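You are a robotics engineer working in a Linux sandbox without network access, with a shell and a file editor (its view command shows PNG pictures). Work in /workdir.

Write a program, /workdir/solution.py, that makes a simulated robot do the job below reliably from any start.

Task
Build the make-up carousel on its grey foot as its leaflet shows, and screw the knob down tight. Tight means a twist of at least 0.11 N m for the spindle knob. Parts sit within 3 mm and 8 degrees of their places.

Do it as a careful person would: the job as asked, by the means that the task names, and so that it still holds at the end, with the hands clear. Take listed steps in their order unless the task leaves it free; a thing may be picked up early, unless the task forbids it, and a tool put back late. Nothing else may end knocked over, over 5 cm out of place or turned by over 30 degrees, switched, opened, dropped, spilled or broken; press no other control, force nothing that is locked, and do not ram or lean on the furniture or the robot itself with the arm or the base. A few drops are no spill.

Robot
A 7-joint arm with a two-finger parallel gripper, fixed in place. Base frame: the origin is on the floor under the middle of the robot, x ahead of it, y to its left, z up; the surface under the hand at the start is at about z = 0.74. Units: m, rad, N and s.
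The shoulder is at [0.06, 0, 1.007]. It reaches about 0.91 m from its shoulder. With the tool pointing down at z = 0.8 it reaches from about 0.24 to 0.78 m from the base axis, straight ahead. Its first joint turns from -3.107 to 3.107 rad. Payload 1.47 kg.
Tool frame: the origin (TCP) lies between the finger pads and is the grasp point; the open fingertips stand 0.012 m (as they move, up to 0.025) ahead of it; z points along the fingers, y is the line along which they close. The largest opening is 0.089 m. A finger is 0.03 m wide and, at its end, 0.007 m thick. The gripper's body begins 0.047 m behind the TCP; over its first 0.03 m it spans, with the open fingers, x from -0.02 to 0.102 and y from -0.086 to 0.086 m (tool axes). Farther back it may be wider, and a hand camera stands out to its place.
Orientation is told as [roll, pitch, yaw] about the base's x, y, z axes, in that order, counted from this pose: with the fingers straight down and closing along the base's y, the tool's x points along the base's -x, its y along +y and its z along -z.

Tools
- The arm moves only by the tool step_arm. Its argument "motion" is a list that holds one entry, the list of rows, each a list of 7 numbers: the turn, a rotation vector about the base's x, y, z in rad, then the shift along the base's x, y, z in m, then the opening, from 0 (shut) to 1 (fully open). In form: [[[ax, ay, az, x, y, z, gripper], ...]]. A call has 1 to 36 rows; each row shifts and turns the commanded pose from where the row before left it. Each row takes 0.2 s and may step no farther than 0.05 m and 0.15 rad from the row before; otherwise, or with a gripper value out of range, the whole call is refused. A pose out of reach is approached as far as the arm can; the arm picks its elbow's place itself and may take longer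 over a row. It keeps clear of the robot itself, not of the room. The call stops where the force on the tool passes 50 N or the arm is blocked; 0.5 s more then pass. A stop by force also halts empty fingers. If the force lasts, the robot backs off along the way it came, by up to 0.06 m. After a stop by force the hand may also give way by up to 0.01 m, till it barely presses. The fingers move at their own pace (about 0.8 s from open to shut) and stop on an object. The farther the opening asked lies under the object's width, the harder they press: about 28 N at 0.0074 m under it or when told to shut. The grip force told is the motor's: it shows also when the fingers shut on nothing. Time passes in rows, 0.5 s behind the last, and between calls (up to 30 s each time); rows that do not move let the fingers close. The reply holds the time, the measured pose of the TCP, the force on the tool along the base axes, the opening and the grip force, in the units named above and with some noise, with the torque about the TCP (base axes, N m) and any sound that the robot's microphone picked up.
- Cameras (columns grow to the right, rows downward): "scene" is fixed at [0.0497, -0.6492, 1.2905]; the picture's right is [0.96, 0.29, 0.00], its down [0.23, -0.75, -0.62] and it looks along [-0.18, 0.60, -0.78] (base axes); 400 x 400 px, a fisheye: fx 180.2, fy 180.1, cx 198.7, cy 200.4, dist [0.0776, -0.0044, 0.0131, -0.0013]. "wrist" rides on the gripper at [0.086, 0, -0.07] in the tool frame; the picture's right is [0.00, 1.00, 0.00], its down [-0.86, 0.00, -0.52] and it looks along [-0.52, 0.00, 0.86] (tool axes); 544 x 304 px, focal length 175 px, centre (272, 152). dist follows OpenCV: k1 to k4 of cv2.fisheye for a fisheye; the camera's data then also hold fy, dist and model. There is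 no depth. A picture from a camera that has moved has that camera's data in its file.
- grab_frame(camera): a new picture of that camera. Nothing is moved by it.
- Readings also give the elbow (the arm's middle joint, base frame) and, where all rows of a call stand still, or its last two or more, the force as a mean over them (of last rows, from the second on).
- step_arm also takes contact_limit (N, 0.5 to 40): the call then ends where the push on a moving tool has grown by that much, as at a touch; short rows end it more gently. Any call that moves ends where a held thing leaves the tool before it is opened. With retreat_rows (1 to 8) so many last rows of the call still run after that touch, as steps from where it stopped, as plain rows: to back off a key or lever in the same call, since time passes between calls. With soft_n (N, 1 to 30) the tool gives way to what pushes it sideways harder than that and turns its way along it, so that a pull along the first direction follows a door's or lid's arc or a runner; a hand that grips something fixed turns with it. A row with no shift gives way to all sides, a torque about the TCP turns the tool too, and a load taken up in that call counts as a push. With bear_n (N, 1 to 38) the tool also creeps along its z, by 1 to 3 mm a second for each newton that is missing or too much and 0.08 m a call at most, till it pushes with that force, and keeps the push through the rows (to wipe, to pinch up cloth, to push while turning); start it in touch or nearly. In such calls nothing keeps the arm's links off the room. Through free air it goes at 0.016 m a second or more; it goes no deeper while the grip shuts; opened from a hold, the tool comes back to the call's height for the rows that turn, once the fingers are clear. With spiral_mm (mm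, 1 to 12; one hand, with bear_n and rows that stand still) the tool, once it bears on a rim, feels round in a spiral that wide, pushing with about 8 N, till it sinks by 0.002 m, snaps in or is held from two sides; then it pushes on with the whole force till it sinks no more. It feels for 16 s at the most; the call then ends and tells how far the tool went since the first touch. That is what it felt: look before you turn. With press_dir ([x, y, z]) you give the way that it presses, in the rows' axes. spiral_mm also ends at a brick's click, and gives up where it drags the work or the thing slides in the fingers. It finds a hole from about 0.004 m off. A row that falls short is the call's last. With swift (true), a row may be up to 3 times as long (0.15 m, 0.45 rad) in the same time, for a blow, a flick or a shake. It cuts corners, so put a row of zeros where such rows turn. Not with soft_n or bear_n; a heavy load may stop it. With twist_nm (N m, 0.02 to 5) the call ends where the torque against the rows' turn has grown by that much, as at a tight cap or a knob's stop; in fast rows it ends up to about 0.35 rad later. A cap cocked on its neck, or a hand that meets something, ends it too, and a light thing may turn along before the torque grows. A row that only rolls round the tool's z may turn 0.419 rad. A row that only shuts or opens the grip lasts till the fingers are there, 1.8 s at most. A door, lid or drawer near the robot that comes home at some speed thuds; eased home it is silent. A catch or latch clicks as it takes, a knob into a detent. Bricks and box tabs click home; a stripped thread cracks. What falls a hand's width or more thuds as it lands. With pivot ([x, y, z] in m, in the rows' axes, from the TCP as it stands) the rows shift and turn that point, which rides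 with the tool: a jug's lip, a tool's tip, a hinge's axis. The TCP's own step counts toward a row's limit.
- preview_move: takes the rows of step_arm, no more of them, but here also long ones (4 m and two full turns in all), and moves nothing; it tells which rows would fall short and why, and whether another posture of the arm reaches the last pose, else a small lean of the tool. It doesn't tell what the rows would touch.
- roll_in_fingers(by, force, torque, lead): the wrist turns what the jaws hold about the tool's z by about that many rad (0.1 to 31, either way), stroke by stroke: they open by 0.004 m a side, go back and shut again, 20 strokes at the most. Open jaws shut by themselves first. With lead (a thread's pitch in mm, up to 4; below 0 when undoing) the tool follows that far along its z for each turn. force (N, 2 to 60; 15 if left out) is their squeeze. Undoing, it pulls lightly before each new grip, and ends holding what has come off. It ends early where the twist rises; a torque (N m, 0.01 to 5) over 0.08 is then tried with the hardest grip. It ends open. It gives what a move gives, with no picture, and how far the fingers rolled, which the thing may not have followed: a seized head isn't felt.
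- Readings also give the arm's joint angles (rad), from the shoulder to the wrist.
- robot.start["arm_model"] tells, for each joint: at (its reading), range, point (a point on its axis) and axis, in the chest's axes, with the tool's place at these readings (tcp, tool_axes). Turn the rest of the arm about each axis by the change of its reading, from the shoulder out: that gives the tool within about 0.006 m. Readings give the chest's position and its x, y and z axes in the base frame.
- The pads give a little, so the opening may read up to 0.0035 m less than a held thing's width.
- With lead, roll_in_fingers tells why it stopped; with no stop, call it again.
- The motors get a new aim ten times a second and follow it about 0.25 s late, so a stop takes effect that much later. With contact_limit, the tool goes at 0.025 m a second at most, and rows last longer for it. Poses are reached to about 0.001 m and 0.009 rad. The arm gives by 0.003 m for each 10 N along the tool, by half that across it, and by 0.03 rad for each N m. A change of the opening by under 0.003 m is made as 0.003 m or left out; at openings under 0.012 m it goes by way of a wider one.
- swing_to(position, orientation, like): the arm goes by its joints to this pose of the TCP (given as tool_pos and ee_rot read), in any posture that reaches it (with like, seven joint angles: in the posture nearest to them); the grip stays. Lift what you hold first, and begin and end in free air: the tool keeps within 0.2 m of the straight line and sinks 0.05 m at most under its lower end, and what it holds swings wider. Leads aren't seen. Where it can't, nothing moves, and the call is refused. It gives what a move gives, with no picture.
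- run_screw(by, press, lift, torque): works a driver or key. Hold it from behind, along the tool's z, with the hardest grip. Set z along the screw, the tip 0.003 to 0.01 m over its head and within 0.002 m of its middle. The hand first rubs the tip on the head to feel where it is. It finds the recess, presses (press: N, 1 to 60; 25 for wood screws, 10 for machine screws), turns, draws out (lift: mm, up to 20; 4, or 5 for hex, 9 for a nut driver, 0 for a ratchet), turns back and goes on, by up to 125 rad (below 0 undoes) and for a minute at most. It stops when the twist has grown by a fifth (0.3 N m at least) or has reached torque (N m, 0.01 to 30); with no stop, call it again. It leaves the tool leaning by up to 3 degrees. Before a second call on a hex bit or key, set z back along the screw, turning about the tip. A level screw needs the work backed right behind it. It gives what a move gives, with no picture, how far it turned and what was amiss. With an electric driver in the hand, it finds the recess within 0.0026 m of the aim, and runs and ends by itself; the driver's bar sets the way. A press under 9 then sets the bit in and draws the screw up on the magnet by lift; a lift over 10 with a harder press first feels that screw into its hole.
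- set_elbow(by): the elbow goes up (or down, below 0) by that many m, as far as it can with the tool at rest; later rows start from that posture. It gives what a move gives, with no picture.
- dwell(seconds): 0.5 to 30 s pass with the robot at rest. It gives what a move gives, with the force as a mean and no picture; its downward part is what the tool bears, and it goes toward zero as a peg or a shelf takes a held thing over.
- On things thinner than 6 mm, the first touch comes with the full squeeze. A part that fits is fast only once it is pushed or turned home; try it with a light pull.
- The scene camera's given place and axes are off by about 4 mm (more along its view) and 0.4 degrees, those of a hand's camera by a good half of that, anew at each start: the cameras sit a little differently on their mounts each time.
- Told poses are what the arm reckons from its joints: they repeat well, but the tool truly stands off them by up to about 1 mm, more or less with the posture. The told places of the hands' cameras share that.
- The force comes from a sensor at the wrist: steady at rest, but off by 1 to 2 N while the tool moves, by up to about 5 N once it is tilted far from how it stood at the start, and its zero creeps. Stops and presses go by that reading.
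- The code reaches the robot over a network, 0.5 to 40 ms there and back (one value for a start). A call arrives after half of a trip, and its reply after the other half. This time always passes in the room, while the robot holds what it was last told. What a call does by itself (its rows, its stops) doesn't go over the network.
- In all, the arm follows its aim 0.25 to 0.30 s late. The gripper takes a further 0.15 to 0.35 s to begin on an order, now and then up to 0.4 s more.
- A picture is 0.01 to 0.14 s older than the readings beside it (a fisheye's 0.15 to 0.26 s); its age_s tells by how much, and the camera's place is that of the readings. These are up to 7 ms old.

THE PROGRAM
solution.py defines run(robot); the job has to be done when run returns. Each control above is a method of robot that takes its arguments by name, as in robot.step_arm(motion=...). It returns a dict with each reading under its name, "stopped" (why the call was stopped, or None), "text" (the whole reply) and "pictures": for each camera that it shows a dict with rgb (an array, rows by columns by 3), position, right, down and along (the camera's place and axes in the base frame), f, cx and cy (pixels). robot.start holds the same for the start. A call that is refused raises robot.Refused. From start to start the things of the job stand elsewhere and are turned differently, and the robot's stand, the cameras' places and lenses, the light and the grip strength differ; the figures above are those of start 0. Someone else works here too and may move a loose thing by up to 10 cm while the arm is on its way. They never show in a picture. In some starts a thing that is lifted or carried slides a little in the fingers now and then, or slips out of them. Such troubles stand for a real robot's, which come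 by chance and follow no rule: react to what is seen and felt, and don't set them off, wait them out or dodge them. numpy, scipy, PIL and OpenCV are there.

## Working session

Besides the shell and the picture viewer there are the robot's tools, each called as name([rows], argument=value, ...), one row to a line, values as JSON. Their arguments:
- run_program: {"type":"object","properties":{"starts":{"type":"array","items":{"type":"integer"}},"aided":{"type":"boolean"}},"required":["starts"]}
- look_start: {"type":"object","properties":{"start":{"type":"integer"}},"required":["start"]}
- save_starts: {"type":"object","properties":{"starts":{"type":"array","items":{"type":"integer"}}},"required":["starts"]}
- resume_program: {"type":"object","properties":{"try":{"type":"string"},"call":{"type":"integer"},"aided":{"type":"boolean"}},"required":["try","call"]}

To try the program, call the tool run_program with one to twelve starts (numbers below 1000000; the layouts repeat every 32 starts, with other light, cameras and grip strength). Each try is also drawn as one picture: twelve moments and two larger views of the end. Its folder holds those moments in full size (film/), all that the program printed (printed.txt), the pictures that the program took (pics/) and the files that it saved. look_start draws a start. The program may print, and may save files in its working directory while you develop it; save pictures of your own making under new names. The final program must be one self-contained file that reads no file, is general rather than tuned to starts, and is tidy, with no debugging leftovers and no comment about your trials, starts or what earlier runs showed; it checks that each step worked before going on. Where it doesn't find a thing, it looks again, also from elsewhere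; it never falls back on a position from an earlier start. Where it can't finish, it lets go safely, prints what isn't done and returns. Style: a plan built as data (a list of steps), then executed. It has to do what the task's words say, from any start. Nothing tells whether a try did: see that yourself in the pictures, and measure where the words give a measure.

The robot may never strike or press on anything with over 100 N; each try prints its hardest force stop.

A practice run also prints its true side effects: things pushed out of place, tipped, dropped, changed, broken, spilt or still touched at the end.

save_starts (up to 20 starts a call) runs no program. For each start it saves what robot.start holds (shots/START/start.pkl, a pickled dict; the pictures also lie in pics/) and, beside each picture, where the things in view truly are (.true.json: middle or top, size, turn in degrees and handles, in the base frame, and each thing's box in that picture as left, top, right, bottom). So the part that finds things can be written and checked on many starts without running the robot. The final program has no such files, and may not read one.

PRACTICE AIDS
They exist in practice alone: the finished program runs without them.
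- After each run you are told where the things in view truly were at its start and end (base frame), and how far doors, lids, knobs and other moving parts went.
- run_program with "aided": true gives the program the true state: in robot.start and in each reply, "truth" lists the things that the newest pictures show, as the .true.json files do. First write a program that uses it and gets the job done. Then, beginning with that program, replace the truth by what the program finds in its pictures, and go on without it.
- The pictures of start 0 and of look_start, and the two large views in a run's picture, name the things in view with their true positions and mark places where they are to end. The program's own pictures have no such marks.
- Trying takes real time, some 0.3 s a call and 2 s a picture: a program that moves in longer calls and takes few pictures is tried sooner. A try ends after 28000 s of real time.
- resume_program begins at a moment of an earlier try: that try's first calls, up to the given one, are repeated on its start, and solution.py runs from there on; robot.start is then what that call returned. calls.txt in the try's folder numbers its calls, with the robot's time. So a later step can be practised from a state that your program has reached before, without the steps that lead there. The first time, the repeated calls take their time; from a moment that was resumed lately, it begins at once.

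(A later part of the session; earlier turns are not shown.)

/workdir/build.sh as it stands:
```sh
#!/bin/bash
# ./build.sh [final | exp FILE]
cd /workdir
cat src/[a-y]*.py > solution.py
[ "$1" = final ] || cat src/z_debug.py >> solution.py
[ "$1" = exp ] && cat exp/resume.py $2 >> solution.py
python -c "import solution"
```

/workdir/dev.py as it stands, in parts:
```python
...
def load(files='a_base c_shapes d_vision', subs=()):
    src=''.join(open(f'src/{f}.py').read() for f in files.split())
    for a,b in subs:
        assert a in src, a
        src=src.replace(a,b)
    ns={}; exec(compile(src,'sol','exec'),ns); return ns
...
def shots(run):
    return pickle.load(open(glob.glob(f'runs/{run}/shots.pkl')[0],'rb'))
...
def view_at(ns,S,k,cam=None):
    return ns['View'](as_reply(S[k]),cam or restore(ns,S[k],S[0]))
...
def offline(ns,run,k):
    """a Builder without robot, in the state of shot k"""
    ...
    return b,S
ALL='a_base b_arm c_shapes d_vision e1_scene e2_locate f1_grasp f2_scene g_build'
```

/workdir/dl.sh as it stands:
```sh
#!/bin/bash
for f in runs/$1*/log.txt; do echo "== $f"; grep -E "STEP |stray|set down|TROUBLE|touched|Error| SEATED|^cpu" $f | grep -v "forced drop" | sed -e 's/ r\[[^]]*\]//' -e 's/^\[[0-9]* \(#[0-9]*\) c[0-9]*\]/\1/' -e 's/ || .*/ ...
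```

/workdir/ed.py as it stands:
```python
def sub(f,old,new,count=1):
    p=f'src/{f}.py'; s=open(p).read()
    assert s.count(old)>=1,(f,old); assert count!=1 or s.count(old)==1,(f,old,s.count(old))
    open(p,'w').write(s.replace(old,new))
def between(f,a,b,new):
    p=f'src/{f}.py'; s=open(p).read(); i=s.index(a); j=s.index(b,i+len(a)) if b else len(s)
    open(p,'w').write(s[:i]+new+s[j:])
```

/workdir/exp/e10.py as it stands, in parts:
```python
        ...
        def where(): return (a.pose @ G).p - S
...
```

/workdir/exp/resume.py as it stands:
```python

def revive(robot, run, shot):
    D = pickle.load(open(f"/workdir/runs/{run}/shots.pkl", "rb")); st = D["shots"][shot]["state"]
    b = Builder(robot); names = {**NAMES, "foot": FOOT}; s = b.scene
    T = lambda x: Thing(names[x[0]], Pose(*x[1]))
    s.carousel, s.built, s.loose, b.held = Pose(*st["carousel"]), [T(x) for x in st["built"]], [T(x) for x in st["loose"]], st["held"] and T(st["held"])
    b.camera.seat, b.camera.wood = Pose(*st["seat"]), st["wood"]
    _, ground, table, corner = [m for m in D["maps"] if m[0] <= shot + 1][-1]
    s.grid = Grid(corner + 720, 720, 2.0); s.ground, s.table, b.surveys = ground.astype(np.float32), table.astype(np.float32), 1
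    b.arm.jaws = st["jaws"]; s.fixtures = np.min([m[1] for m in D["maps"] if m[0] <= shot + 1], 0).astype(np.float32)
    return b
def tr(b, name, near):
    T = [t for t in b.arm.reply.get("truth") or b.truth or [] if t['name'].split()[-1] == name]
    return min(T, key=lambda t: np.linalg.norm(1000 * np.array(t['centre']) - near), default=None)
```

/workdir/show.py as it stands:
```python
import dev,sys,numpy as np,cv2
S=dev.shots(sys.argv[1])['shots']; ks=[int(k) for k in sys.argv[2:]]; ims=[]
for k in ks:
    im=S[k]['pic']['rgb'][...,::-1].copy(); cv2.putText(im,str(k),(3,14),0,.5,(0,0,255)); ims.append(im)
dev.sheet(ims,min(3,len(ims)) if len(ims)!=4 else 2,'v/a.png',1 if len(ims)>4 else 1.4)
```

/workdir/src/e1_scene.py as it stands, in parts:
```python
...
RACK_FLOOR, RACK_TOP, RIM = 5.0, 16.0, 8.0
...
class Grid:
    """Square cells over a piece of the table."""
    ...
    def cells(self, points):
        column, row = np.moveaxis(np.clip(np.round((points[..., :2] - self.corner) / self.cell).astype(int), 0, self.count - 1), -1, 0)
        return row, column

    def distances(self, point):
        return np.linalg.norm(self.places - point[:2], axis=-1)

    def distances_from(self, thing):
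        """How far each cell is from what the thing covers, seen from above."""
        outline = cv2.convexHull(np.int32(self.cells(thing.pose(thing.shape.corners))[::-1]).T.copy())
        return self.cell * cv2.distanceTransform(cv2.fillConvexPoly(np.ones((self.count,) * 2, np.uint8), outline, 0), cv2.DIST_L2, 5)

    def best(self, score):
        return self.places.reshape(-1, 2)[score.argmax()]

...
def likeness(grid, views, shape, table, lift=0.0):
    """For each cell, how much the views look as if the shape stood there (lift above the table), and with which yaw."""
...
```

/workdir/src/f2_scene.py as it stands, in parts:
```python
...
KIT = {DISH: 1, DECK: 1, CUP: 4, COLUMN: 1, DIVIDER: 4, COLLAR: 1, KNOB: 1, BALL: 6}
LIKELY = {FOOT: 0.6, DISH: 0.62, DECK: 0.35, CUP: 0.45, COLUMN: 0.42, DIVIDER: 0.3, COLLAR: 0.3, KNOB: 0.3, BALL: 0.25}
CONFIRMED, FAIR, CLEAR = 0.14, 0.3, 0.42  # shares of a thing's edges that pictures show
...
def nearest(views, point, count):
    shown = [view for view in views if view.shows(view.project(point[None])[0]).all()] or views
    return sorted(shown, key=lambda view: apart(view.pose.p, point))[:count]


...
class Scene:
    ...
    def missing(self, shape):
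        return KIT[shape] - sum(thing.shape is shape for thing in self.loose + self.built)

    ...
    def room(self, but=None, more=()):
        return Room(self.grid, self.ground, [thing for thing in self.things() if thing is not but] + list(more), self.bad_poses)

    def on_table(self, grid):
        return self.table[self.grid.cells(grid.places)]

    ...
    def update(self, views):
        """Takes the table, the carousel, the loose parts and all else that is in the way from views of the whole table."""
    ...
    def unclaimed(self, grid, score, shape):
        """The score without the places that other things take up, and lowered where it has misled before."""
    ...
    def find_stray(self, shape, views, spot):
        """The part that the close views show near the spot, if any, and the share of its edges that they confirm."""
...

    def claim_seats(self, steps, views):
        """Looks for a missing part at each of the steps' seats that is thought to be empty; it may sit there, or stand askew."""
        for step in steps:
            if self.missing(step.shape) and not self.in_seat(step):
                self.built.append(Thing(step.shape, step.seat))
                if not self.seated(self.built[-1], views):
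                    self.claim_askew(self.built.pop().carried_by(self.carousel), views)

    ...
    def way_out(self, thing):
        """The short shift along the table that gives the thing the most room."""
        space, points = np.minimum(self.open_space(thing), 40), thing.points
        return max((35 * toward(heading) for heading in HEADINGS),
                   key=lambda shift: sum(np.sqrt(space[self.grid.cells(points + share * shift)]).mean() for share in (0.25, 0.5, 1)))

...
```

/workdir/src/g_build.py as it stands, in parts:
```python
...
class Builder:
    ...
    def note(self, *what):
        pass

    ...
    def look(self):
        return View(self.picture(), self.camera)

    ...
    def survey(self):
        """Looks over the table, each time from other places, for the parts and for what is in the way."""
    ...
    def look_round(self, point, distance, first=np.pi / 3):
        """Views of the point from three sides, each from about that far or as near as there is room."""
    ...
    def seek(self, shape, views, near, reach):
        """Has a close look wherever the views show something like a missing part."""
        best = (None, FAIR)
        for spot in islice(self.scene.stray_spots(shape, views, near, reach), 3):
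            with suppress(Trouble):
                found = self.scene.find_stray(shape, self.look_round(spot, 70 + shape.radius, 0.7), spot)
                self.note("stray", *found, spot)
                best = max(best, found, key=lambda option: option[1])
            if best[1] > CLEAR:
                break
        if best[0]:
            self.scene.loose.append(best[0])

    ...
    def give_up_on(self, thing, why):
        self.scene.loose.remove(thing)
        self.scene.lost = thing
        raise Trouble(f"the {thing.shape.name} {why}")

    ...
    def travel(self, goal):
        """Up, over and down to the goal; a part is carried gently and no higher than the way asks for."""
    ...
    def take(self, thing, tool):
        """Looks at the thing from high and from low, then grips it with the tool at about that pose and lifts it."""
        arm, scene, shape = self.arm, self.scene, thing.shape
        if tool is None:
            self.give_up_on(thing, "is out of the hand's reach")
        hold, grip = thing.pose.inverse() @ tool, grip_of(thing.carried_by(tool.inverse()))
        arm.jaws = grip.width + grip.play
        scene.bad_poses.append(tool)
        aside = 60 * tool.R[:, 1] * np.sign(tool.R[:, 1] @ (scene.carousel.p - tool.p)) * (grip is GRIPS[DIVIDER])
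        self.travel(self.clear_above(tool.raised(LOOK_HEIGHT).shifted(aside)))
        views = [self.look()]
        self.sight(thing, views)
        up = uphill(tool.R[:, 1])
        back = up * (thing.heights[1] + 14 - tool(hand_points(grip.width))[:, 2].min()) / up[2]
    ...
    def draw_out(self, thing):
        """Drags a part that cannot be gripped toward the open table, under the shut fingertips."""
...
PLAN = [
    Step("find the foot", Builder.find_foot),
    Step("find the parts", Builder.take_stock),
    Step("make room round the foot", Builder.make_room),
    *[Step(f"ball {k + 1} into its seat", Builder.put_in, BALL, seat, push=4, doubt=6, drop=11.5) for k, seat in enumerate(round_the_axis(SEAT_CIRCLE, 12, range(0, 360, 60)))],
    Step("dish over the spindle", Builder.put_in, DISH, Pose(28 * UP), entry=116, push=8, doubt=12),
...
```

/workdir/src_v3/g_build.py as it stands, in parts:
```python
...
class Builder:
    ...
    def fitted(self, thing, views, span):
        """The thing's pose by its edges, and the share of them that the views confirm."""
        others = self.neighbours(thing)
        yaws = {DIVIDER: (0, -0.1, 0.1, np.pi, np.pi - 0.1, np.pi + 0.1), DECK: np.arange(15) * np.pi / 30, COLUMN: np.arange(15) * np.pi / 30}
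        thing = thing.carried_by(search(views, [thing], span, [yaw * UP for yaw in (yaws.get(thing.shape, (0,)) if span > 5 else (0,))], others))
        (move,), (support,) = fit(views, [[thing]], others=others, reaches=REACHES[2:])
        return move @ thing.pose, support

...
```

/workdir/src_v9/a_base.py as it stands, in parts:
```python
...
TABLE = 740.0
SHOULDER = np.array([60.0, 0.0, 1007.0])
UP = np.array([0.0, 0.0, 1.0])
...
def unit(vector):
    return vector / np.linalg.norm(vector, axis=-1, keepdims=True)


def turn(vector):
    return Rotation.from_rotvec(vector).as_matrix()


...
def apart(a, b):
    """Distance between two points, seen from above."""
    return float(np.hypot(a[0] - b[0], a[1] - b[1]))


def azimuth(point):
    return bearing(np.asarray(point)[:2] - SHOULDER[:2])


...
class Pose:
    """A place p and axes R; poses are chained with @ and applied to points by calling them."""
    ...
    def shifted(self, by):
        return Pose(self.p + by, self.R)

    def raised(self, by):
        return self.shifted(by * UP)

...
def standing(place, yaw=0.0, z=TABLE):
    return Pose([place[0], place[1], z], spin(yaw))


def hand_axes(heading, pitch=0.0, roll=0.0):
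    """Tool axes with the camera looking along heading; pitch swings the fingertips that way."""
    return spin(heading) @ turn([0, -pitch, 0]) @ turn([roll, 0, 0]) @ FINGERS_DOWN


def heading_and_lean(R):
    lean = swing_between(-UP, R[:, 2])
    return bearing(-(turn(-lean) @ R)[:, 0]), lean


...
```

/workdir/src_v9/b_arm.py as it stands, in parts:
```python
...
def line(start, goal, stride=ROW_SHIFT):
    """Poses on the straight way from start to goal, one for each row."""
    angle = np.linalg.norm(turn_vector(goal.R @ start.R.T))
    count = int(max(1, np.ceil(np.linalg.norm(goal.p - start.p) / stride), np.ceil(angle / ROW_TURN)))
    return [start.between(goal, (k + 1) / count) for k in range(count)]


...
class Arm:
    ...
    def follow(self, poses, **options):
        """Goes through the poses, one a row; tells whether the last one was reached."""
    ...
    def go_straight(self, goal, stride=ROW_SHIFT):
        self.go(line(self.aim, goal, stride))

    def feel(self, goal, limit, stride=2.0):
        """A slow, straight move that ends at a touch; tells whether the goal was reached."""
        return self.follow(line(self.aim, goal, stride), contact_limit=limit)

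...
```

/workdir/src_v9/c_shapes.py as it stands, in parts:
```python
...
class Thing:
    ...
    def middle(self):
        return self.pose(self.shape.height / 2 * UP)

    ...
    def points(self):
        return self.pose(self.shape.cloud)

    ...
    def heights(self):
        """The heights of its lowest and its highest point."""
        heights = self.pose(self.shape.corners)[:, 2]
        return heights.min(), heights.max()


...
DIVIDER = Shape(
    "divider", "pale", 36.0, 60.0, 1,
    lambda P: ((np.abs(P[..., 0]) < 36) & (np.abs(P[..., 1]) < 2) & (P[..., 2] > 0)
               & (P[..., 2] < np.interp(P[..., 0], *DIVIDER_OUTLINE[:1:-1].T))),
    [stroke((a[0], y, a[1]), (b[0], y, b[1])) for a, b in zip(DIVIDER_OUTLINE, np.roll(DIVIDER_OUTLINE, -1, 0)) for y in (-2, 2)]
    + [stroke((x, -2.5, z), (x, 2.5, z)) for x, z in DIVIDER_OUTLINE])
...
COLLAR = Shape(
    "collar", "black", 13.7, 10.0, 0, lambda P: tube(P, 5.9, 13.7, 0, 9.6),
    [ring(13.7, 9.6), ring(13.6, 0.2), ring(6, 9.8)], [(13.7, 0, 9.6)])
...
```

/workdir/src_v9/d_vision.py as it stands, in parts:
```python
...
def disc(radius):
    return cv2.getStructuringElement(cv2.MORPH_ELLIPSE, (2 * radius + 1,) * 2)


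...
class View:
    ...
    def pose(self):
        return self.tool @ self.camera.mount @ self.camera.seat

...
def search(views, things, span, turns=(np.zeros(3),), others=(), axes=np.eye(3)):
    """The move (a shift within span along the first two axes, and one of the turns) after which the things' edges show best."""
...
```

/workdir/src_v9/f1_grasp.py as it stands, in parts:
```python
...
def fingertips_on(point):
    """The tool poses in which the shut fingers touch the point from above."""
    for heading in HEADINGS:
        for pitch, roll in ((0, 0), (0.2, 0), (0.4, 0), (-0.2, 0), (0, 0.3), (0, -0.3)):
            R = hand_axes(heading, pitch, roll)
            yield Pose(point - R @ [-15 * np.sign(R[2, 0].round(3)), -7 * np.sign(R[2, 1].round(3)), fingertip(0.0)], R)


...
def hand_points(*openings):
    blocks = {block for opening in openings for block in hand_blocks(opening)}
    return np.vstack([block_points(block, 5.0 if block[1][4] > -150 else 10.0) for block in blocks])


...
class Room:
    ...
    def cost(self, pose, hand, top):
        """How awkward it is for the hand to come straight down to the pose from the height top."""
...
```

View /workdir/v/a.png

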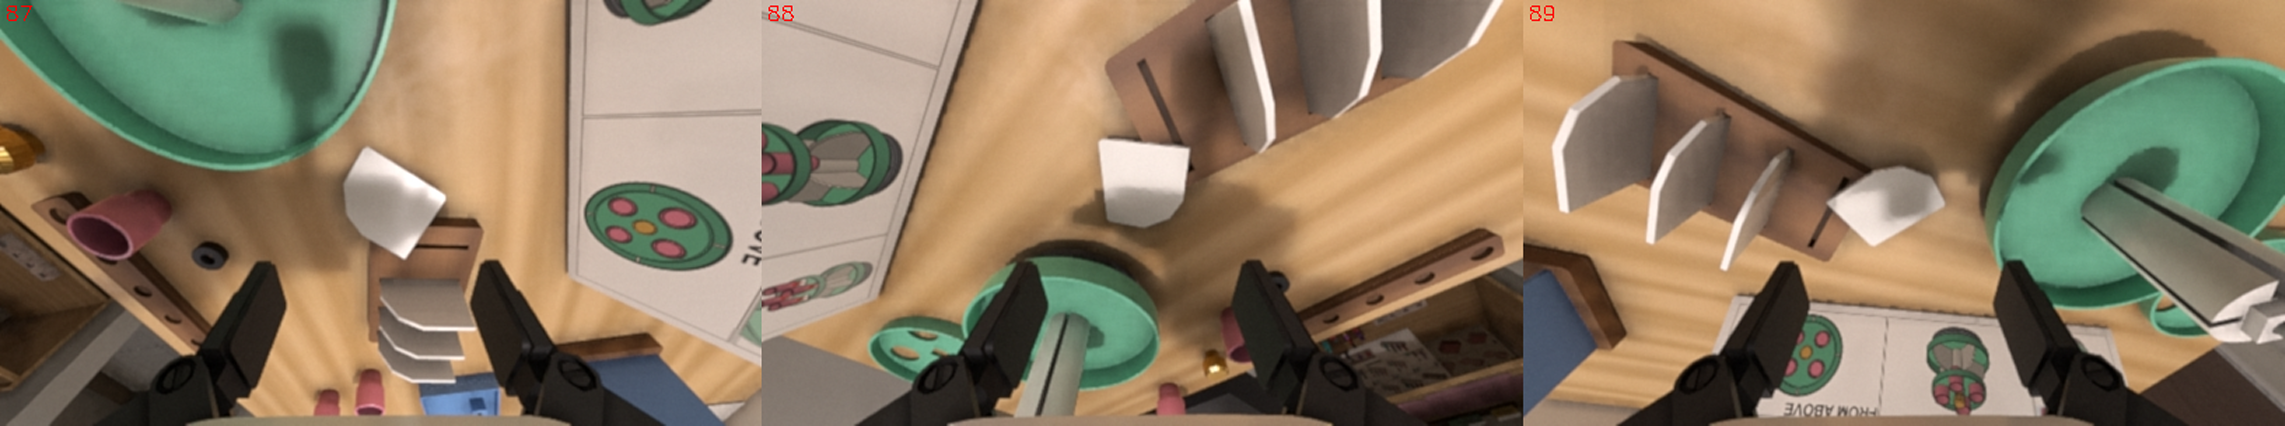

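```bash
cd /workdir && cat exp/draw.py; sed -n 555,572p runs/050_start355/calls.txt | cut -c1-220; sed -n 1366,1378p runs/050_start354/calls.txt | cut -c1-220
```

```text
def _run(robot):
    b = Builder(robot); s, arm = b.scene, b.arm
    for step in PLAN[:2]: b.carry_out(step)
    for shape in (COLLAR, DECK):
        thing = next(t for t in s.loose if t.shape is shape); before = thing.middle; shift = s.way_out(thing)
        try: b.draw_out(thing)
        except Trouble as t: print("trouble", t)
        b.arm.jaws = 89.0; b.travel(Pose(thing.middle + 150 * UP, hand_axes(azimuth(thing.middle) + np.pi))); b.look()
        t = tr(b, shape.name, before)
        print(shape.name, "asked", shift.round(), "moved", t and (1000 * np.array(t["centre"]) - before).round(), t and t["tilt"])
555 868.2 s step_arm
556 871.4 s step_arm
557 872.6 s step_arm
558 873.9 s step_arm
559 875.5 s step_arm
560 876.9 s step_arm
561 878.7 s step_arm
562 879.8 s step_arm
563 879.9 s grab_frame
564 883.9 s step_arm
565 886.5 s step_arm
566 888.0 s step_arm
567 891.7 s step_arm
568 895.9 s step_arm
569 897.5 s step_arm
570 899.0 s step_arm
571 900.6 s step_arm
572 902.0 s step_arm
1366 2041.3 s grab_frame
1367 2043.2 s swing_to
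1368 2045.1 s step_arm
1369 2045.2 s grab_frame
1370 2057.2 s step_arm
1371 2060.9 s step_arm
1372 2062.4 s step_arm
1373 2066.0 s step_arm
1374 2070.1 s step_arm
1375 2071.6 s step_arm
1376 2073.2 s step_arm
1377 2074.7 s step_arm
1378 2076.1 s step_arm
```

```bash
cd /workdir && cat > exp/draw2.py <<'E'
def _run(robot):
    b = revive(robot, "050_start355", 121); s, arm = b.scene, b.arm
    thing = max((t for t in s.loose if t.shape is DIVIDER), key=lambda t: t.pose.tilt)
    print("mid", thing.middle, thing.heights, "normal", thing.pose.R[:, 1])
    read = arm.read
    def loud(r):
        read(r); print(arm.pose.p.round(1), np.round(r["wrist_force"], 1), r["stopped"], "tilt", round(np.pi - arm.pose.tilt, 2), "head", round(heading_and_lean(arm.pose.R)[0], 2))
    arm.read = loud
    b.draw_out(thing); arm.read = read
    b.arm.jaws = 89.0; b.travel(Pose(thing.middle + 150 * UP, hand_axes(azimuth(thing.middle) + np.pi))); b.look()
    t = tr(b, "divider", thing.middle); print("moved", (1000 * np.array(t["centre"]) - thing.middle).round(), t["tilt"])
E
./build.sh exp exp/draw2.py
```

```text
(no output)
```

resume_program(try="050_start355", call=563, aided=true)

```text
start 355: the program ran to its end; ended at 898 s after 11 calls; force stops 0; side effects: none; picture: runs/052_start355/film.png
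truly, at the start (base frame, m): carousel foot middle [0.166, 0.51, 0.812], turned 162.0 degrees; turntable dish middle [-0.05, 0.376, 0.752], turned -10.0 degrees; grooved column middle [0.138, 0.366, 0.785], turned -105.0 degrees; dish divider middle [0.351, 0.583, 0.775], turned -103.0 degrees; dish divider middle [0.39, 0.575, 0.775], turned -103.0 degrees; dish divider middle [0.429, 0.566, 0.775], turned -103.0 degrees; dish divider middle [0.468, 0.557, 0.775], turned -103.0 degrees; cup deck middle [-0.038, 0.568, 0.748], turned 2.0 degrees; brush cup middle [0.107, 0.292, 0.762], turned -110.0 degrees; brush cup middle [0.619, 0.402, 0.762], turned -56.0 degrees; brush cup middle [0.271, 0.373, 0.762], turned -145.0 degrees; brush cup middle [0.577, 0.478, 0.762], turned 114.0 degrees; spindle collar middle [0.328, 0.391, 0.745], turned -97.0 degrees; spindle knob middle [0.207, 0.323, 0.753], turned -72.0 degrees; carousel leaflet middle [0.213, 0.782, 0.873], turned 8.0 degrees
truly, at the end (base frame, m): carousel foot middle [0.166, 0.51, 0.812], turned 162.0 degrees; turntable dish middle [0.165, 0.51, 0.78], turned -32.0 degrees; grooved column middle [0.166, 0.51, 0.817], turned -135.0 degrees; dish divider middle [0.268, 0.619, 0.742], turned -140.0 degrees; dish divider middle [0.134, 0.544, 0.802], turned 132.0 degrees; dish divider middle [0.199, 0.541, 0.802], turned 42.0 degrees; dish divider middle [0.133, 0.477, 0.802], turned -136.0 degrees; cup deck middle [-0.038, 0.568, 0.748], turned 2.0 degrees; brush cup middle [0.107, 0.292, 0.762], turned -110.0 degrees; brush cup middle [0.619, 0.402, 0.762], turned -56.0 degrees; brush cup middle [0.271, 0.373, 0.762], turned -145.0 degrees; brush cup middle [0.577, 0.478, 0.762], turned 114.0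 degrees; spindle collar middle [0.328, 0.391, 0.745], turned -97.0 degrees; spindle knob middle [0.207, 0.323, 0.753], turned -72.0 degrees; divider block middle [0.411, 0.568, 0.748], turned -15.0 degrees; carousel leaflet middle [0.213, 0.782, 0.873], turned 8.0 degrees
mid [309.85 559.96 753.51] (np.float64(740.0), np.float64(766.9693953157539)) normal [ 0.26 -0.07 -0.96]
[165.9 509.4 939.7] [ 0.3 -0.3  0.6] None tilt 0.0 head -2.37
[310.  559.1 939.8] [ 0.4  0.4 -0.1] None tilt 0.0 head -2.36
[309.4 560.3 811.3] [0.3 0.2 0.1] None tilt 0.01 head -2.36
[309.7 560.  780.9] [0.3 0.6 0. ] None tilt 0.0 head -2.35
[280.7 578.  764.5] [ 2.4 -1.9  4.4] None tilt 0.0 head -2.35
[279.4 578.1 792.7] [ 0.7 -0.3 -0.1] None tilt 0.0 head -2.35
moved [-42.  59. -12.] 90
```

```bash
cd /workdir && cat > e.py <<'E'
from ed import *
between('g_build','        top = np.r_[thing.middle[:2], thing.heights[1]]','        cost, tool = min(options','''        points, options = thing.points, []
        for share in (0, 0.35, 0.6):
            spot = thing.middle + share * min(thing.shape.radius, 36) * unit(shift)
            spot[2] = points[np.linalg.norm((points - spot)[:, :2], axis=1) < 17, 2].max(initial=TABLE)
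            options += [(sum(room.cost(pose, hand_points(0.0), TABLE + 200) for pose in (tool, tool.shifted(shift))) + 5 * share + 4 * (np.pi - tool.tilt), tool)
                        for tool in fingertips_on(spot)]
''')
E
python e.py; grep -E "carousel" runs/050_start354/log.txt | awk -F'#' '{split($2,a," "); if (a[1]<346) print}' | tail -3 | cut -c1-160
cat > exp/draw3.py <<'E'
def _run(robot):
    b = Builder(robot); s, arm = b.scene, b.arm
    import re
    L = [l for l in open("/workdir/runs/050_start354/log.txt") if "] carousel" in l and int(l.split("#")[1].split()[0]) < 346][-1]
    p, r = re.search(r"carousel \[([^]]*)\] r\[([^]]*)\]", L).groups()
    s.carousel = Pose(np.array(p.split(), float), turn(np.array(r.split(","), float)))
    s.built += [Thing(st.shape, st.seat) for st in PLAN[3:12]]
    views = b.survey(); print("missing", s.missing(DIVIDER))
    b.seek(DIVIDER, views, s.carousel.p, 700)
    thing = max((t for t in s.loose if t.shape is DIVIDER), key=lambda t: t.pose.tilt)
    print("mid", thing.middle, thing.heights, "normal", thing.pose.R[:, 1])
    read = arm.read
    def loud(r):
        read(r); print(arm.pose.p.round(1), np.round(r["wrist_force"], 1), r["stopped"], "tilt", round(np.pi - arm.pose.tilt, 2), "head", round(heading_and_lean(arm.pose.R)[0], 2))
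    arm.read = loud
    b.draw_out(thing); arm.read = read
    b.arm.jaws = 89.0; b.travel(Pose(thing.middle + 150 * UP, hand_axes(azimuth(thing.middle) + np.pi))); b.look()
    t = tr(b, "divider", thing.middle); print("moved", (1000 * np.array(t["centre"]) - thing.middle).round(), t["tilt"])
E
./build.sh exp exp/draw3.py
```

```text
[1902 #322 c1271] carousel [521.42 417.56 740.  ] r[0.0, -0.0, 1.094] 0.54 | err [0.4 1.6 0.5] mytilt 0 yaw -0 tilt 0
[1932 #324 c1291] carousel [521.43 417.46 740.  ] r[-0.0, -0.0, 1.101] 0.54 | err [0.4 1.5 0.5] mytilt 0 yaw -1 tilt 0
[2045 #345 c1369] surveyed missing {} moved [] carousel [521.07 417.27 740.  ] r[0.0, -0.0, 1.102]
```

resume_program(try="050_start354", call=1335, aided=true)

```text
start 354: the program ran to its end; ended at 2124 s after 61 calls; force stops 0; side effects: cs ball4 on the floor; picture: runs/053_start354/film.png
truly, at the start (base frame, m): carousel foot middle [0.521, 0.416, 0.812], turned -86.0 degrees; turntable dish middle [0.414, 0.611, 0.752], turned -93.0 degrees; grooved column middle [0.47, 0.104, 0.785], turned -179.0 degrees; dish divider middle [0.615, 0.295, 0.775], turned 174.0 degrees; dish divider middle [0.611, 0.255, 0.775], turned 174.0 degrees; dish divider middle [0.606, 0.215, 0.775], turned 174.0 degrees; dish divider middle [0.602, 0.175, 0.775], turned 174.0 degrees; cup deck middle [0.641, 0.607, 0.748], turned -178.0 degrees; brush cup middle [0.535, 0.038, 0.762], turned -159.0 degrees; brush cup middle [0.721, 0.085, 0.762], turned -66.0 degrees; brush cup middle [0.45, 0.291, 0.762], turned -66.0 degrees; brush cup middle [0.423, 0.174, 0.762], turned -159.0 degrees; bearing ball middle [0.524, 0.145, 0.748], turned -48.0 degrees; bearing ball middle [0.506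, 0.253, 0.748], turned -23.0 degrees; bearing ball middle [0.411, 0.227, 0.748], turned -41.0 degrees; bearing ball middle [0.35, 0.043, 0.748], turned 90.0 degrees
truly, at the end (base frame, m): carousel foot middle [0.521, 0.416, 0.812], turned -86.0 degrees; turntable dish middle [0.521, 0.417, 0.78], turned -89.0 degrees; grooved column middle [0.521, 0.416, 0.817], turned 154.0 degrees; dish divider middle [0.561, -0.244, 0.77], turned 30.0 degrees; dish divider middle [0.542, 0.458, 0.802], turned 63.0 degrees; dish divider middle [0.55, 0.281, 0.753], turned -149.0 degrees; dish divider middle [0.603, 0.175, 0.775], turned 174.0 degrees; cup deck middle [0.641, 0.607, 0.748], turned -178.0 degrees; brush cup middle [0.535, 0.038, 0.762], turned -159.0 degrees; brush cup middle [0.721, 0.085, 0.762], turned -66.0 degrees; brush cup middle [0.42, 0.29, 0.762], turned -90.0 degrees; brush cup middle [0.471, 0.155, 0.762], turned -159.0 degrees; bearing ball middle [0.492, -0.451, 0.748], turned -123.0 degrees; spindle collar middle [0.475, -0.152, 0.745], turned -113.0 degrees; spindle knob middle [0.5, -0.058, 0.753], turned -55.0 degrees; divider block middle [0.609, 0.235, 0.748], turned -96.0 degrees
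missing 1
mid [603.93 175.11 775.  ] (np.float64(744.999995287219), np.float64(804.6999952907626)) normal [-0.11 -0.99  0.  ]
[ 561.8 -242.7  938.9] [-0.1 -0.1 -0.4] None tilt 0.0 head 0.25
[614.2 132.8 939.1] [-0.1 -0.2 -0.8] None tilt 0.0 head 3.09
[604.4 174.9 939. ] [-0.2  0.1 -0.8] None tilt 0.0 head -2.88
[604.1 175.2 939.7] [-0.3  0.1 -0.8] None tilt 0.0 head -2.88
[603.1 174.8 847. ] [ 0.1 -0.3 -0.8] None tilt 0.01 head -2.88
[603.9 175.2 829.1] [-0.5  0.1 -0.1] stopped in row 11: the force on the tool changed by as much as was asked; the commanded pose now lies on the row's line, as far along as the tool got tilt 0.01 head -2.88
[603.6 141.  814.8] [-0.1 -0.2 -0.7] None tilt 0.01 head -2.88
[603.5 141.  845.1] [ 0.1 -0.2 -0.8] None tilt 0.01 head -2.88
moved [-1. -0.  0.] 0
```

```bash
cd /workdir && grep -E "stray|surveyed" runs/053_start354/log.txt | cut -c1-170; python - <<'E'
s=open('/workdir/exp/draw3.py').read()
s=s.replace('''    b.seek(DIVIDER, views, s.carousel.p, 700)
    thing = max((t for t in s.loose if t.shape is DIVIDER), key=lambda t: t.pose.tilt)
''','''    print([(t.pose.p.round(), round(t.pose.yaw, 1)) for t in s.loose if t.shape is DIVIDER])
    s.loose = [t for t in s.loose if t.shape is not DIVIDER or apart(t.middle, (550, 281)) > 45]
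    spot = np.array([550., 281., 753.]); thing, sup = s.find_stray(DIVIDER, b.look_round(spot, 106, 0.7), spot); s.loose.append(thing)
''')
open('/workdir/exp/draw3.py','w').write(s)
E
./build.sh exp exp/draw3.py
```

```text
[2041 #11 c35] surveyed missing {'divider': 1} moved [] carousel [522.54 416.89 740.  ] r[-0.0, -0.0, 1.103]
[2091 #14 c49] stray divider [ 562.11 -243.96  740.  ] r[0.0, 0.0, 0.52] 0.61 [ 562.54 -243.11  770.  ] | err [1.1 0.  0. ] mytilt 0 yaw -0 tilt 0
```

resume_program(try="050_start354", call=1335, aided=true)

```text
start 354: the program ran to its end; ended at 2111 s after 58 calls; force stops 0; side effects: cs ball4 on the floor; picture: runs/054_start354/film.png
truly, at the start (base frame, m): carousel foot middle [0.521, 0.416, 0.812], turned -86.0 degrees; turntable dish middle [0.414, 0.611, 0.752], turned -93.0 degrees; grooved column middle [0.47, 0.104, 0.785], turned -179.0 degrees; dish divider middle [0.615, 0.295, 0.775], turned 174.0 degrees; dish divider middle [0.611, 0.255, 0.775], turned 174.0 degrees; dish divider middle [0.606, 0.215, 0.775], turned 174.0 degrees; dish divider middle [0.602, 0.175, 0.775], turned 174.0 degrees; cup deck middle [0.641, 0.607, 0.748], turned -178.0 degrees; brush cup middle [0.535, 0.038, 0.762], turned -159.0 degrees; brush cup middle [0.721, 0.085, 0.762], turned -66.0 degrees; brush cup middle [0.45, 0.291, 0.762], turned -66.0 degrees; brush cup middle [0.423, 0.174, 0.762], turned -159.0 degrees; bearing ball middle [0.524, 0.145, 0.748], turned -48.0 degrees; bearing ball middle [0.506, 0.253, 0.748], turned -23.0 degrees; bearing ball middle [0.411, 0.227, 0.748], turned -41.0 degrees; bearing ball middle [0.35, 0.043, 0.748], turned 90.0 degrees
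truly, at the end (base frame, m): carousel foot middle [0.521, 0.416, 0.812], turned -86.0 degrees; turntable dish middle [0.521, 0.417, 0.78], turned -89.0 degrees; grooved column middle [0.521, 0.416, 0.817], turned 154.0 degrees; dish divider middle [0.561, -0.244, 0.77], turned 30.0 degrees; dish divider middle [0.542, 0.458, 0.802], turned 63.0 degrees; dish divider middle [0.548, 0.282, 0.752], turned -148.0 degrees; dish divider middle [0.602, 0.175, 0.775], turned 174.0 degrees; cup deck middle [0.641, 0.607, 0.748], turned -178.0 degrees; brush cup middle [0.535, 0.038, 0.762], turned -159.0 degrees; brush cup middle [0.721, 0.085, 0.762], turned -66.0 degrees; brush cup middle [0.42, 0.29, 0.762], turned -90.0 degrees; brush cup middle [0.471, 0.155, 0.762], turned -159.0 degrees; bearing ball middle [0.492, -0.451, 0.748], turned -123.0 degrees; spindle collar middle [0.475, -0.152, 0.745], turned -113.0 degrees; spindle knob middle [0.5, -0.058, 0.753], turned -55.0 degrees; divider block middle [0.608, 0.235, 0.748], turned -96.0 degrees
missing 0
[(array([604., 175., 745.]), 3.0), (array([804., -28., 745.]), 3.0), (array([786.,  31., 745.]), 3.1)]
mid [550.7  281.75 752.71] (np.float64(740.0), np.float64(770.7055348840682)) normal [-0.35  0.04  0.94]
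[550.2 281.9 939.7] [ 0.  -0.1 -0.8] None tilt 0.01 head 1.22
[519.  279.8 941.5] [-0.1  0.1 -0.8] None tilt 0.19 head -2.88
[519.  279.  798.2] [-0.1 -0.1 -0.6] None tilt 0.2 head -2.88
[519.5 279.3 774.2] [-0.5 -0.2  0. ] stopped in row 15: the force on the tool changed by as much as was asked; the commanded pose now lies on the row's line, as far along as the tool got tilt 0.2 head -2.88
[485.1 278.3 766.7] [ 1.7 -0.4  2.4] None tilt 0.2 head -2.88
[483.  278.4 794.2] [-0.3  0.  -0.7] None tilt 0.2 head -2.88
moved [-3.  0. -1.] 101
```

```bash
cd /workdir && cat > e.py <<'E'
from ed import *
between('g_build','    def draw_out(self','    def make_room','''    def draw_out(self, thing):
        """Brings a part that cannot be gripped toward the open table: the shut fingertips push its propped-up end, or else drag it."""
        arm, room, shift, points = self.arm, self.scene.room(thing), self.scene.way_out(thing), thing.points
        rear, spots, options = points[(points @ shift).argmin()], [], []
        if rear[2] > TABLE + RACK_TOP + 3:
            spots.append((0, np.r_[(rear - 0.6 * shift)[:2], max(rear[2] - 7, TABLE + RACK_TOP + 2)], 1.6 * shift, False))
        for share in (0, 0.35, 0.6):
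            spot = thing.middle + share * min(thing.shape.radius, 36) * unit(shift)
            spot[2] = points[np.linalg.norm((points - spot)[:, :2], axis=1) < 17, 2].max(initial=TABLE)
            spots.append((12 + 5 * share, spot, shift, True))
        for extra, spot, way, drags in spots:
            for tool in fingertips_on(spot):
                cost = max(room.cost(tool.shifted(share * way), hand_points(0.0), TABLE + 200) for share in (0, 0.5, 1))
                options.append((extra + cost + 4 * (np.pi - tool.tilt), tool, way, drags))
        cost, tool, way, drags = min(options, key=lambda option: option[0])
        self.note("draw", cost, way, drags)
        if cost < np.inf:
            arm.jaws = 0.0
            self.scene.bad_poses.append(tool)
            self.travel(tool.raised(25))
            arm.feel(tool.raised(-10 * drags), 3.0)
            if drags:
                arm.follow(line(arm.aim, arm.aim.shifted(way), 2.0), bear_n=4.0)
            else:
                arm.feel(arm.aim.shifted(way), 6.0, 4.0)
            arm.aim = arm.pose
            arm.go_straight(arm.aim.raised(30), 10.0)

''')
E
python e.py; ./build.sh exp exp/draw3.py; python show.py 054_start354 8 9
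```

```text
(no output)
```

resume_program(try="050_start354", call=1335, aided=true)

```text
start 354: the program ran to its end; ended at 2114 s after 58 calls; force stops 0; side effects: cs ball4 on the floor; picture: runs/055_start354/film.png
truly, at the start (base frame, m): carousel foot middle [0.521, 0.416, 0.812], turned -86.0 degrees; turntable dish middle [0.414, 0.611, 0.752], turned -93.0 degrees; grooved column middle [0.47, 0.104, 0.785], turned -179.0 degrees; dish divider middle [0.615, 0.295, 0.775], turned 174.0 degrees; dish divider middle [0.611, 0.255, 0.775], turned 174.0 degrees; dish divider middle [0.606, 0.215, 0.775], turned 174.0 degrees; dish divider middle [0.602, 0.175, 0.775], turned 174.0 degrees; cup deck middle [0.641, 0.607, 0.748], turned -178.0 degrees; brush cup middle [0.535, 0.038, 0.762], turned -159.0 degrees; brush cup middle [0.721, 0.085, 0.762], turned -66.0 degrees; brush cup middle [0.45, 0.291, 0.762], turned -66.0 degrees; brush cup middle [0.423, 0.174, 0.762], turned -159.0 degrees; bearing ball middle [0.524, 0.145, 0.748], turned -48.0 degrees; bearing ball middle [0.506, 0.253, 0.748], turned -23.0 degrees; bearing ball middle [0.411, 0.227, 0.748], turned -41.0 degrees; bearing ball middle [0.35, 0.043, 0.748], turned 90.0 degrees
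truly, at the end (base frame, m): carousel foot middle [0.521, 0.416, 0.812], turned -86.0 degrees; turntable dish middle [0.521, 0.417, 0.78], turned -89.0 degrees; grooved column middle [0.521, 0.416, 0.817], turned 154.0 degrees; dish divider middle [0.561, -0.244, 0.77], turned 30.0 degrees; dish divider middle [0.542, 0.458, 0.802], turned 63.0 degrees; dish divider middle [0.547, 0.282, 0.752], turned -145.0 degrees; dish divider middle [0.602, 0.175, 0.775], turned 174.0 degrees; cup deck middle [0.641, 0.607, 0.748], turned -178.0 degrees; brush cup middle [0.535, 0.038, 0.762], turned -159.0 degrees; brush cup middle [0.721, 0.085, 0.762], turned -66.0 degrees; brush cup middle [0.42, 0.29, 0.762], turned -90.0 degrees; brush cup middle [0.471, 0.155, 0.762], turned -159.0 degrees; bearing ball middle [0.492, -0.451, 0.748], turned -123.0 degrees; spindle collar middle [0.475, -0.152, 0.745], turned -113.0 degrees; spindle knob middle [0.5, -0.058, 0.753], turned -55.0 degrees; divider block middle [0.609, 0.235, 0.748], turned -96.0 degrees
missing 0
[(array([604., 175., 745.]), 3.0), (array([803., -30., 745.]), 3.1), (array([786.,  31., 745.]), 3.1)]
mid [550.73 281.83 752.74] (np.float64(740.0), np.float64(770.7971549950988)) normal [-0.35  0.04  0.94]
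[549.7 280.7 939.5] [-0.2  0.  -0.6] None tilt 0.0 head 1.22
[519.3 280.  941.5] [-0.3  0.  -0.7] None tilt 0.19 head -2.88
[519.1 278.7 802.7] [-0.2  0.  -0.5] None tilt 0.2 head -2.88
[519.  278.9 774. ] [-0.4 -0.1  0.1] stopped in row 18: the force on the tool changed by as much as was asked; the commanded pose now lies on the row's line, as far along as the tool got tilt 0.2 head -2.88
[486.1 279.  766.7] [ 2.5 -0.8  3.8] None tilt 0.19 head -2.88
[483.3 279.1 794. ] [-0.4 -0.1 -0.9] None tilt 0.2 head -2.88
moved [-4.  0. -1.] 102
```

View /workdir/v/a.png

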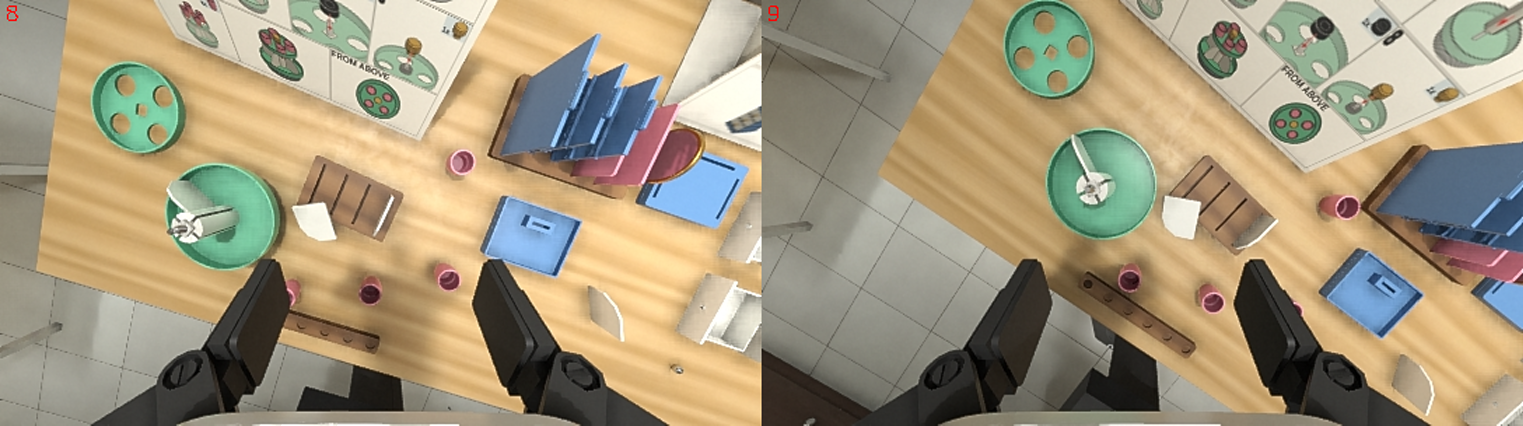

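```bash
cd /workdir && cat > e.py <<'E'
from ed import *
sub('f2_scene','''    def claim_seats(self''','''    def adopt(self, stray):
        """Counts a stray among the loose parts, and no longer among the other things that are in the way."""
        self.loose.append(stray)
        self.ground = np.where(self.grid.distances_from(stray) < 30, self.fixtures, self.ground)

    def claim_seats(self''')
sub('g_build','''            self.scene.loose.append(best[0])''','''            self.scene.adopt(best[0])''')
s=open('exp/draw3.py').read()
s=s.replace("s.loose.append(thing)","s.fixtures = np.minimum(s.fixtures, 16); s.adopt(thing)")
open('exp/draw3.py','w').write(s)
E
python e.py; ./build.sh exp exp/draw3.py
```

```text
(no output)
```

resume_program(try="050_start354", call=1335, aided=true)

```text
start 354: the program ran to its end; ended at 2113 s after 60 calls; force stops 0; side effects: cs ball4 on the floor; picture: runs/056_start354/film.png
truly, at the start (base frame, m): carousel foot middle [0.521, 0.416, 0.812], turned -86.0 degrees; turntable dish middle [0.414, 0.611, 0.752], turned -93.0 degrees; grooved column middle [0.47, 0.104, 0.785], turned -179.0 degrees; dish divider middle [0.615, 0.295, 0.775], turned 174.0 degrees; dish divider middle [0.611, 0.255, 0.775], turned 174.0 degrees; dish divider middle [0.606, 0.215, 0.775], turned 174.0 degrees; dish divider middle [0.602, 0.175, 0.775], turned 174.0 degrees; cup deck middle [0.641, 0.607, 0.748], turned -178.0 degrees; brush cup middle [0.535, 0.038, 0.762], turned -159.0 degrees; brush cup middle [0.721, 0.085, 0.762], turned -66.0 degrees; brush cup middle [0.45, 0.291, 0.762], turned -66.0 degrees; brush cup middle [0.423, 0.174, 0.762], turned -159.0 degrees; bearing ball middle [0.524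, 0.145, 0.748], turned -48.0 degrees; bearing ball middle [0.506, 0.253, 0.748], turned -23.0 degrees; bearing ball middle [0.411, 0.227, 0.748], turned -41.0 degrees; bearing ball middle [0.35, 0.043, 0.748], turned 90.0 degrees
truly, at the end (base frame, m): carousel foot middle [0.521, 0.416, 0.812], turned -86.0 degrees; turntable dish middle [0.521, 0.417, 0.78], turned -89.0 degrees; grooved column middle [0.521, 0.416, 0.817], turned 154.0 degrees; dish divider middle [0.561, -0.244, 0.77], turned 30.0 degrees; dish divider middle [0.542, 0.458, 0.802], turned 63.0 degrees; dish divider middle [0.524, 0.291, 0.749], turned -140.0 degrees; dish divider middle [0.602, 0.175, 0.775], turned 174.0 degrees; cup deck middle [0.641, 0.607, 0.748], turned -178.0 degrees; brush cup middle [0.535, 0.038, 0.762], turned -159.0 degrees; brush cup middle [0.721, 0.085, 0.762], turned -66.0 degrees; brush cup middle [0.42, 0.29, 0.762], turned -90.0 degrees; brush cup middle [0.471, 0.155, 0.762], turned -159.0 degrees; bearing ball middle [0.492, -0.451, 0.748], turned -123.0 degrees; spindle collar middle [0.475, -0.152, 0.745], turned -113.0 degrees; spindle knob middle [0.5, -0.058, 0.753], turned -55.0 degrees; divider block middle [0.608, 0.235, 0.748], turned -96.0 degrees
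missing 0
[(array([604., 175., 745.]), 3.0), (array([802., -30., 745.]), 3.1), (array([786.,  31., 745.]), 3.1)]
mid [550.65 282.   752.77] (np.float64(740.0), np.float64(771.042591231835)) normal [-0.36  0.05  0.93]
[549.2 281.4 939. ] [-0.2 -0.1 -0.6] None tilt 0.01 head -0.87
[613.4 268.3 939.1] [-0.3 -0.1 -0.8] None tilt 0.0 head -2.62
[613.9 268.2 809.9] [-0.2 -0.1 -0.8] None tilt 0.0 head -2.62
[614.4 268.5 785.3] [-0.3 -0.1 -0.6] None tilt 0.01 head -2.62
[559.5 283.1 785.9] [ 0.  -0.1 -0.9] None tilt 0.01 head -2.62
[559.5 282.2 815.7] [-0.2  0.  -0.9] None tilt 0.01 head -2.62
moved [-27.   9.  -4.] 98
```

```bash
cd /workdir && sed -i 's/1.6 \* shift, False/1.9 * shift, False/' src/g_build.py && cat > t67.py <<'E'
import dev,sys,glob,numpy as np,pickle,time,re
ns=dev.load(dev.ALL); globals().update({k:v for k,v in ns.items() if not k.startswith('__')})
for f in sorted(glob.glob(f'runs/{sys.argv[1]}/shots.pkl')):
    run=f[5:-10]; D=dev.shots(run); S=D['shots']; old=dev.shots; dev.shots=lambda r:D
    ks=[j for j in range(len(S)) if 'survey' in S[j]['tag']][:11]
    b,S=dev.offline(ns,run,ks[-1]+1); s=b.scene; dev.shots=old
    V=[dev.view_at(ns,S,j,b.camera) for j in ks]
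    grid=Grid(s.carousel.p,720,2.5); sc,yaws=likeness(grid,V,DIVIDER,s.on_table(grid))
    allowed=(cv2.erode(s.ground,disc(6))<200)[s.grid.cells(grid.places)]*(grid.distances(SHOULDER)<930)
    tr=[t for t in s.loose if t.shape is DIVIDER]
    ts=[sc[grid.distances(t.middle)<25].max() for t in tr]; tsup=[s.fitted(t,nearest(V,t.pose.p,4),4)[1] for t in tr]
    free=s.unclaimed(grid,sc*allowed,DIVIDER); p=grid.best(free)
    th=Thing(DIVIDER,standing(p,yaws.flat[free.argmax()],745)); sup=s.fitted(th,nearest(V,th.pose.p,4),9,(0,-.1,.1))[1]
    print(run[9:],f'true {min(ts):.2f} sup {min(tsup):.2f} | false {free.max():.2f} sup {sup:.2f} d {apart(p,SHOULDER):.0f}')
E
python t67.py '04[78]_*' > v/1.txt & python t67.py '046_*' > v/2.txt; wait; cat v/1.txt v/2.txt | paste - - 
```

```text
332 true 0.77 sup 0.28 | false 0.22 sup 0.12 d 666	333 true 0.63 sup 0.40 | false 0.29 sup 0.07 d 884
334 true 0.70 sup 0.26 | false 0.29 sup 0.05 d 896	335 true 0.65 sup 0.28 | false 0.19 sup 0.13 d 612
336 true 0.67 sup 0.27 | false 0.20 sup 0.07 d 845	337 true 0.79 sup 0.28 | false 0.23 sup 0.09 d 723
338 true 0.77 sup 0.34 | false 0.19 sup 0.09 d 703	339 true 0.66 sup 0.33 | false 0.21 sup 0.11 d 884
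340 true 0.72 sup 0.32 | false 0.18 sup 0.09 d 664	341 true 0.53 sup 0.26 | false 0.35 sup 0.07 d 924
342 true 0.73 sup 0.29 | false 0.19 sup 0.07 d 708	343 true 0.54 sup 0.33 | false 0.30 sup 0.15 d 688
332 true 0.77 sup 0.27 | false 0.23 sup 0.09 d 919	343 true 0.52 sup 0.29 | false 0.30 sup 0.13 d 664
344 true 0.58 sup 0.32 | false 0.22 sup 0.16 d 919	345 true 0.68 sup 0.41 | false 0.18 sup 0.11 d 659
346 true 0.63 sup 0.35 | false 0.19 sup 0.10 d 634	347 true 0.72 sup 0.35 | false 0.20 sup 0.15 d 747
348 true 0.77 sup 0.23 | false 0.17 sup 0.06 d 728	349 true 0.74 sup 0.37 | false 0.20 sup 0.08 d 703
350 true 0.75 sup 0.37 | false 0.18 sup 0.09 d 668	351 true 0.67 sup 0.33 | false 0.17 sup 0.07 d 734
352 true 0.77 sup 0.13 | false 0.29 sup 0.11 d 878	353 true 0.66 sup 0.21 | false 0.21 sup 0.12 d 621
320 true 0.67 sup 0.31 | false 0.21 sup 0.08 d 893	321 true 0.69 sup 0.21 | false 0.23 sup 0.11 d 619
322 true 0.70 sup 0.29 | false 0.30 sup 0.11 d 728	323 true 0.74 sup 0.25 | false 0.16 sup 0.09 d 698
324 true 0.78 sup 0.30 | false 0.19 sup 0.08 d 649	325 true 0.70 sup 0.27 | false 0.24 sup 0.10 d 910
326 true 0.79 sup 0.21 | false 0.28 sup 0.17 d 656	327 true 0.71 sup 0.32 | false 0.22 sup 0.08 d 687
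328 true 0.68 sup 0.33 | false 0.16 sup 0.09 d 716	329 true 0.70 sup 0.21 | false 0.19 sup 0.07 d 736
330 true 0.69 sup 0.40 | false 0.17 sup 0.09 d 748	331 true 0.73 sup 0.18 | false 0.16 sup 0.12 d 641
```

```bash
cd /workdir && cat > e.py <<'E'
from ed import *
sub('f2_scene','DIVIDER: 0.3, COLLAR','DIVIDER: 0.42, COLLAR')
sub('g_build','''        if tool is None:
            self.give_up_on(thing, "is out''','''        if tool is None:
            scene.mistakes.append(thing)
            self.give_up_on(thing, "is out''')
E
python e.py; ./dl.sh 050_start360 135 | sed -n '/deck onto/,$p' | head -50
```

```text
(no output)
```

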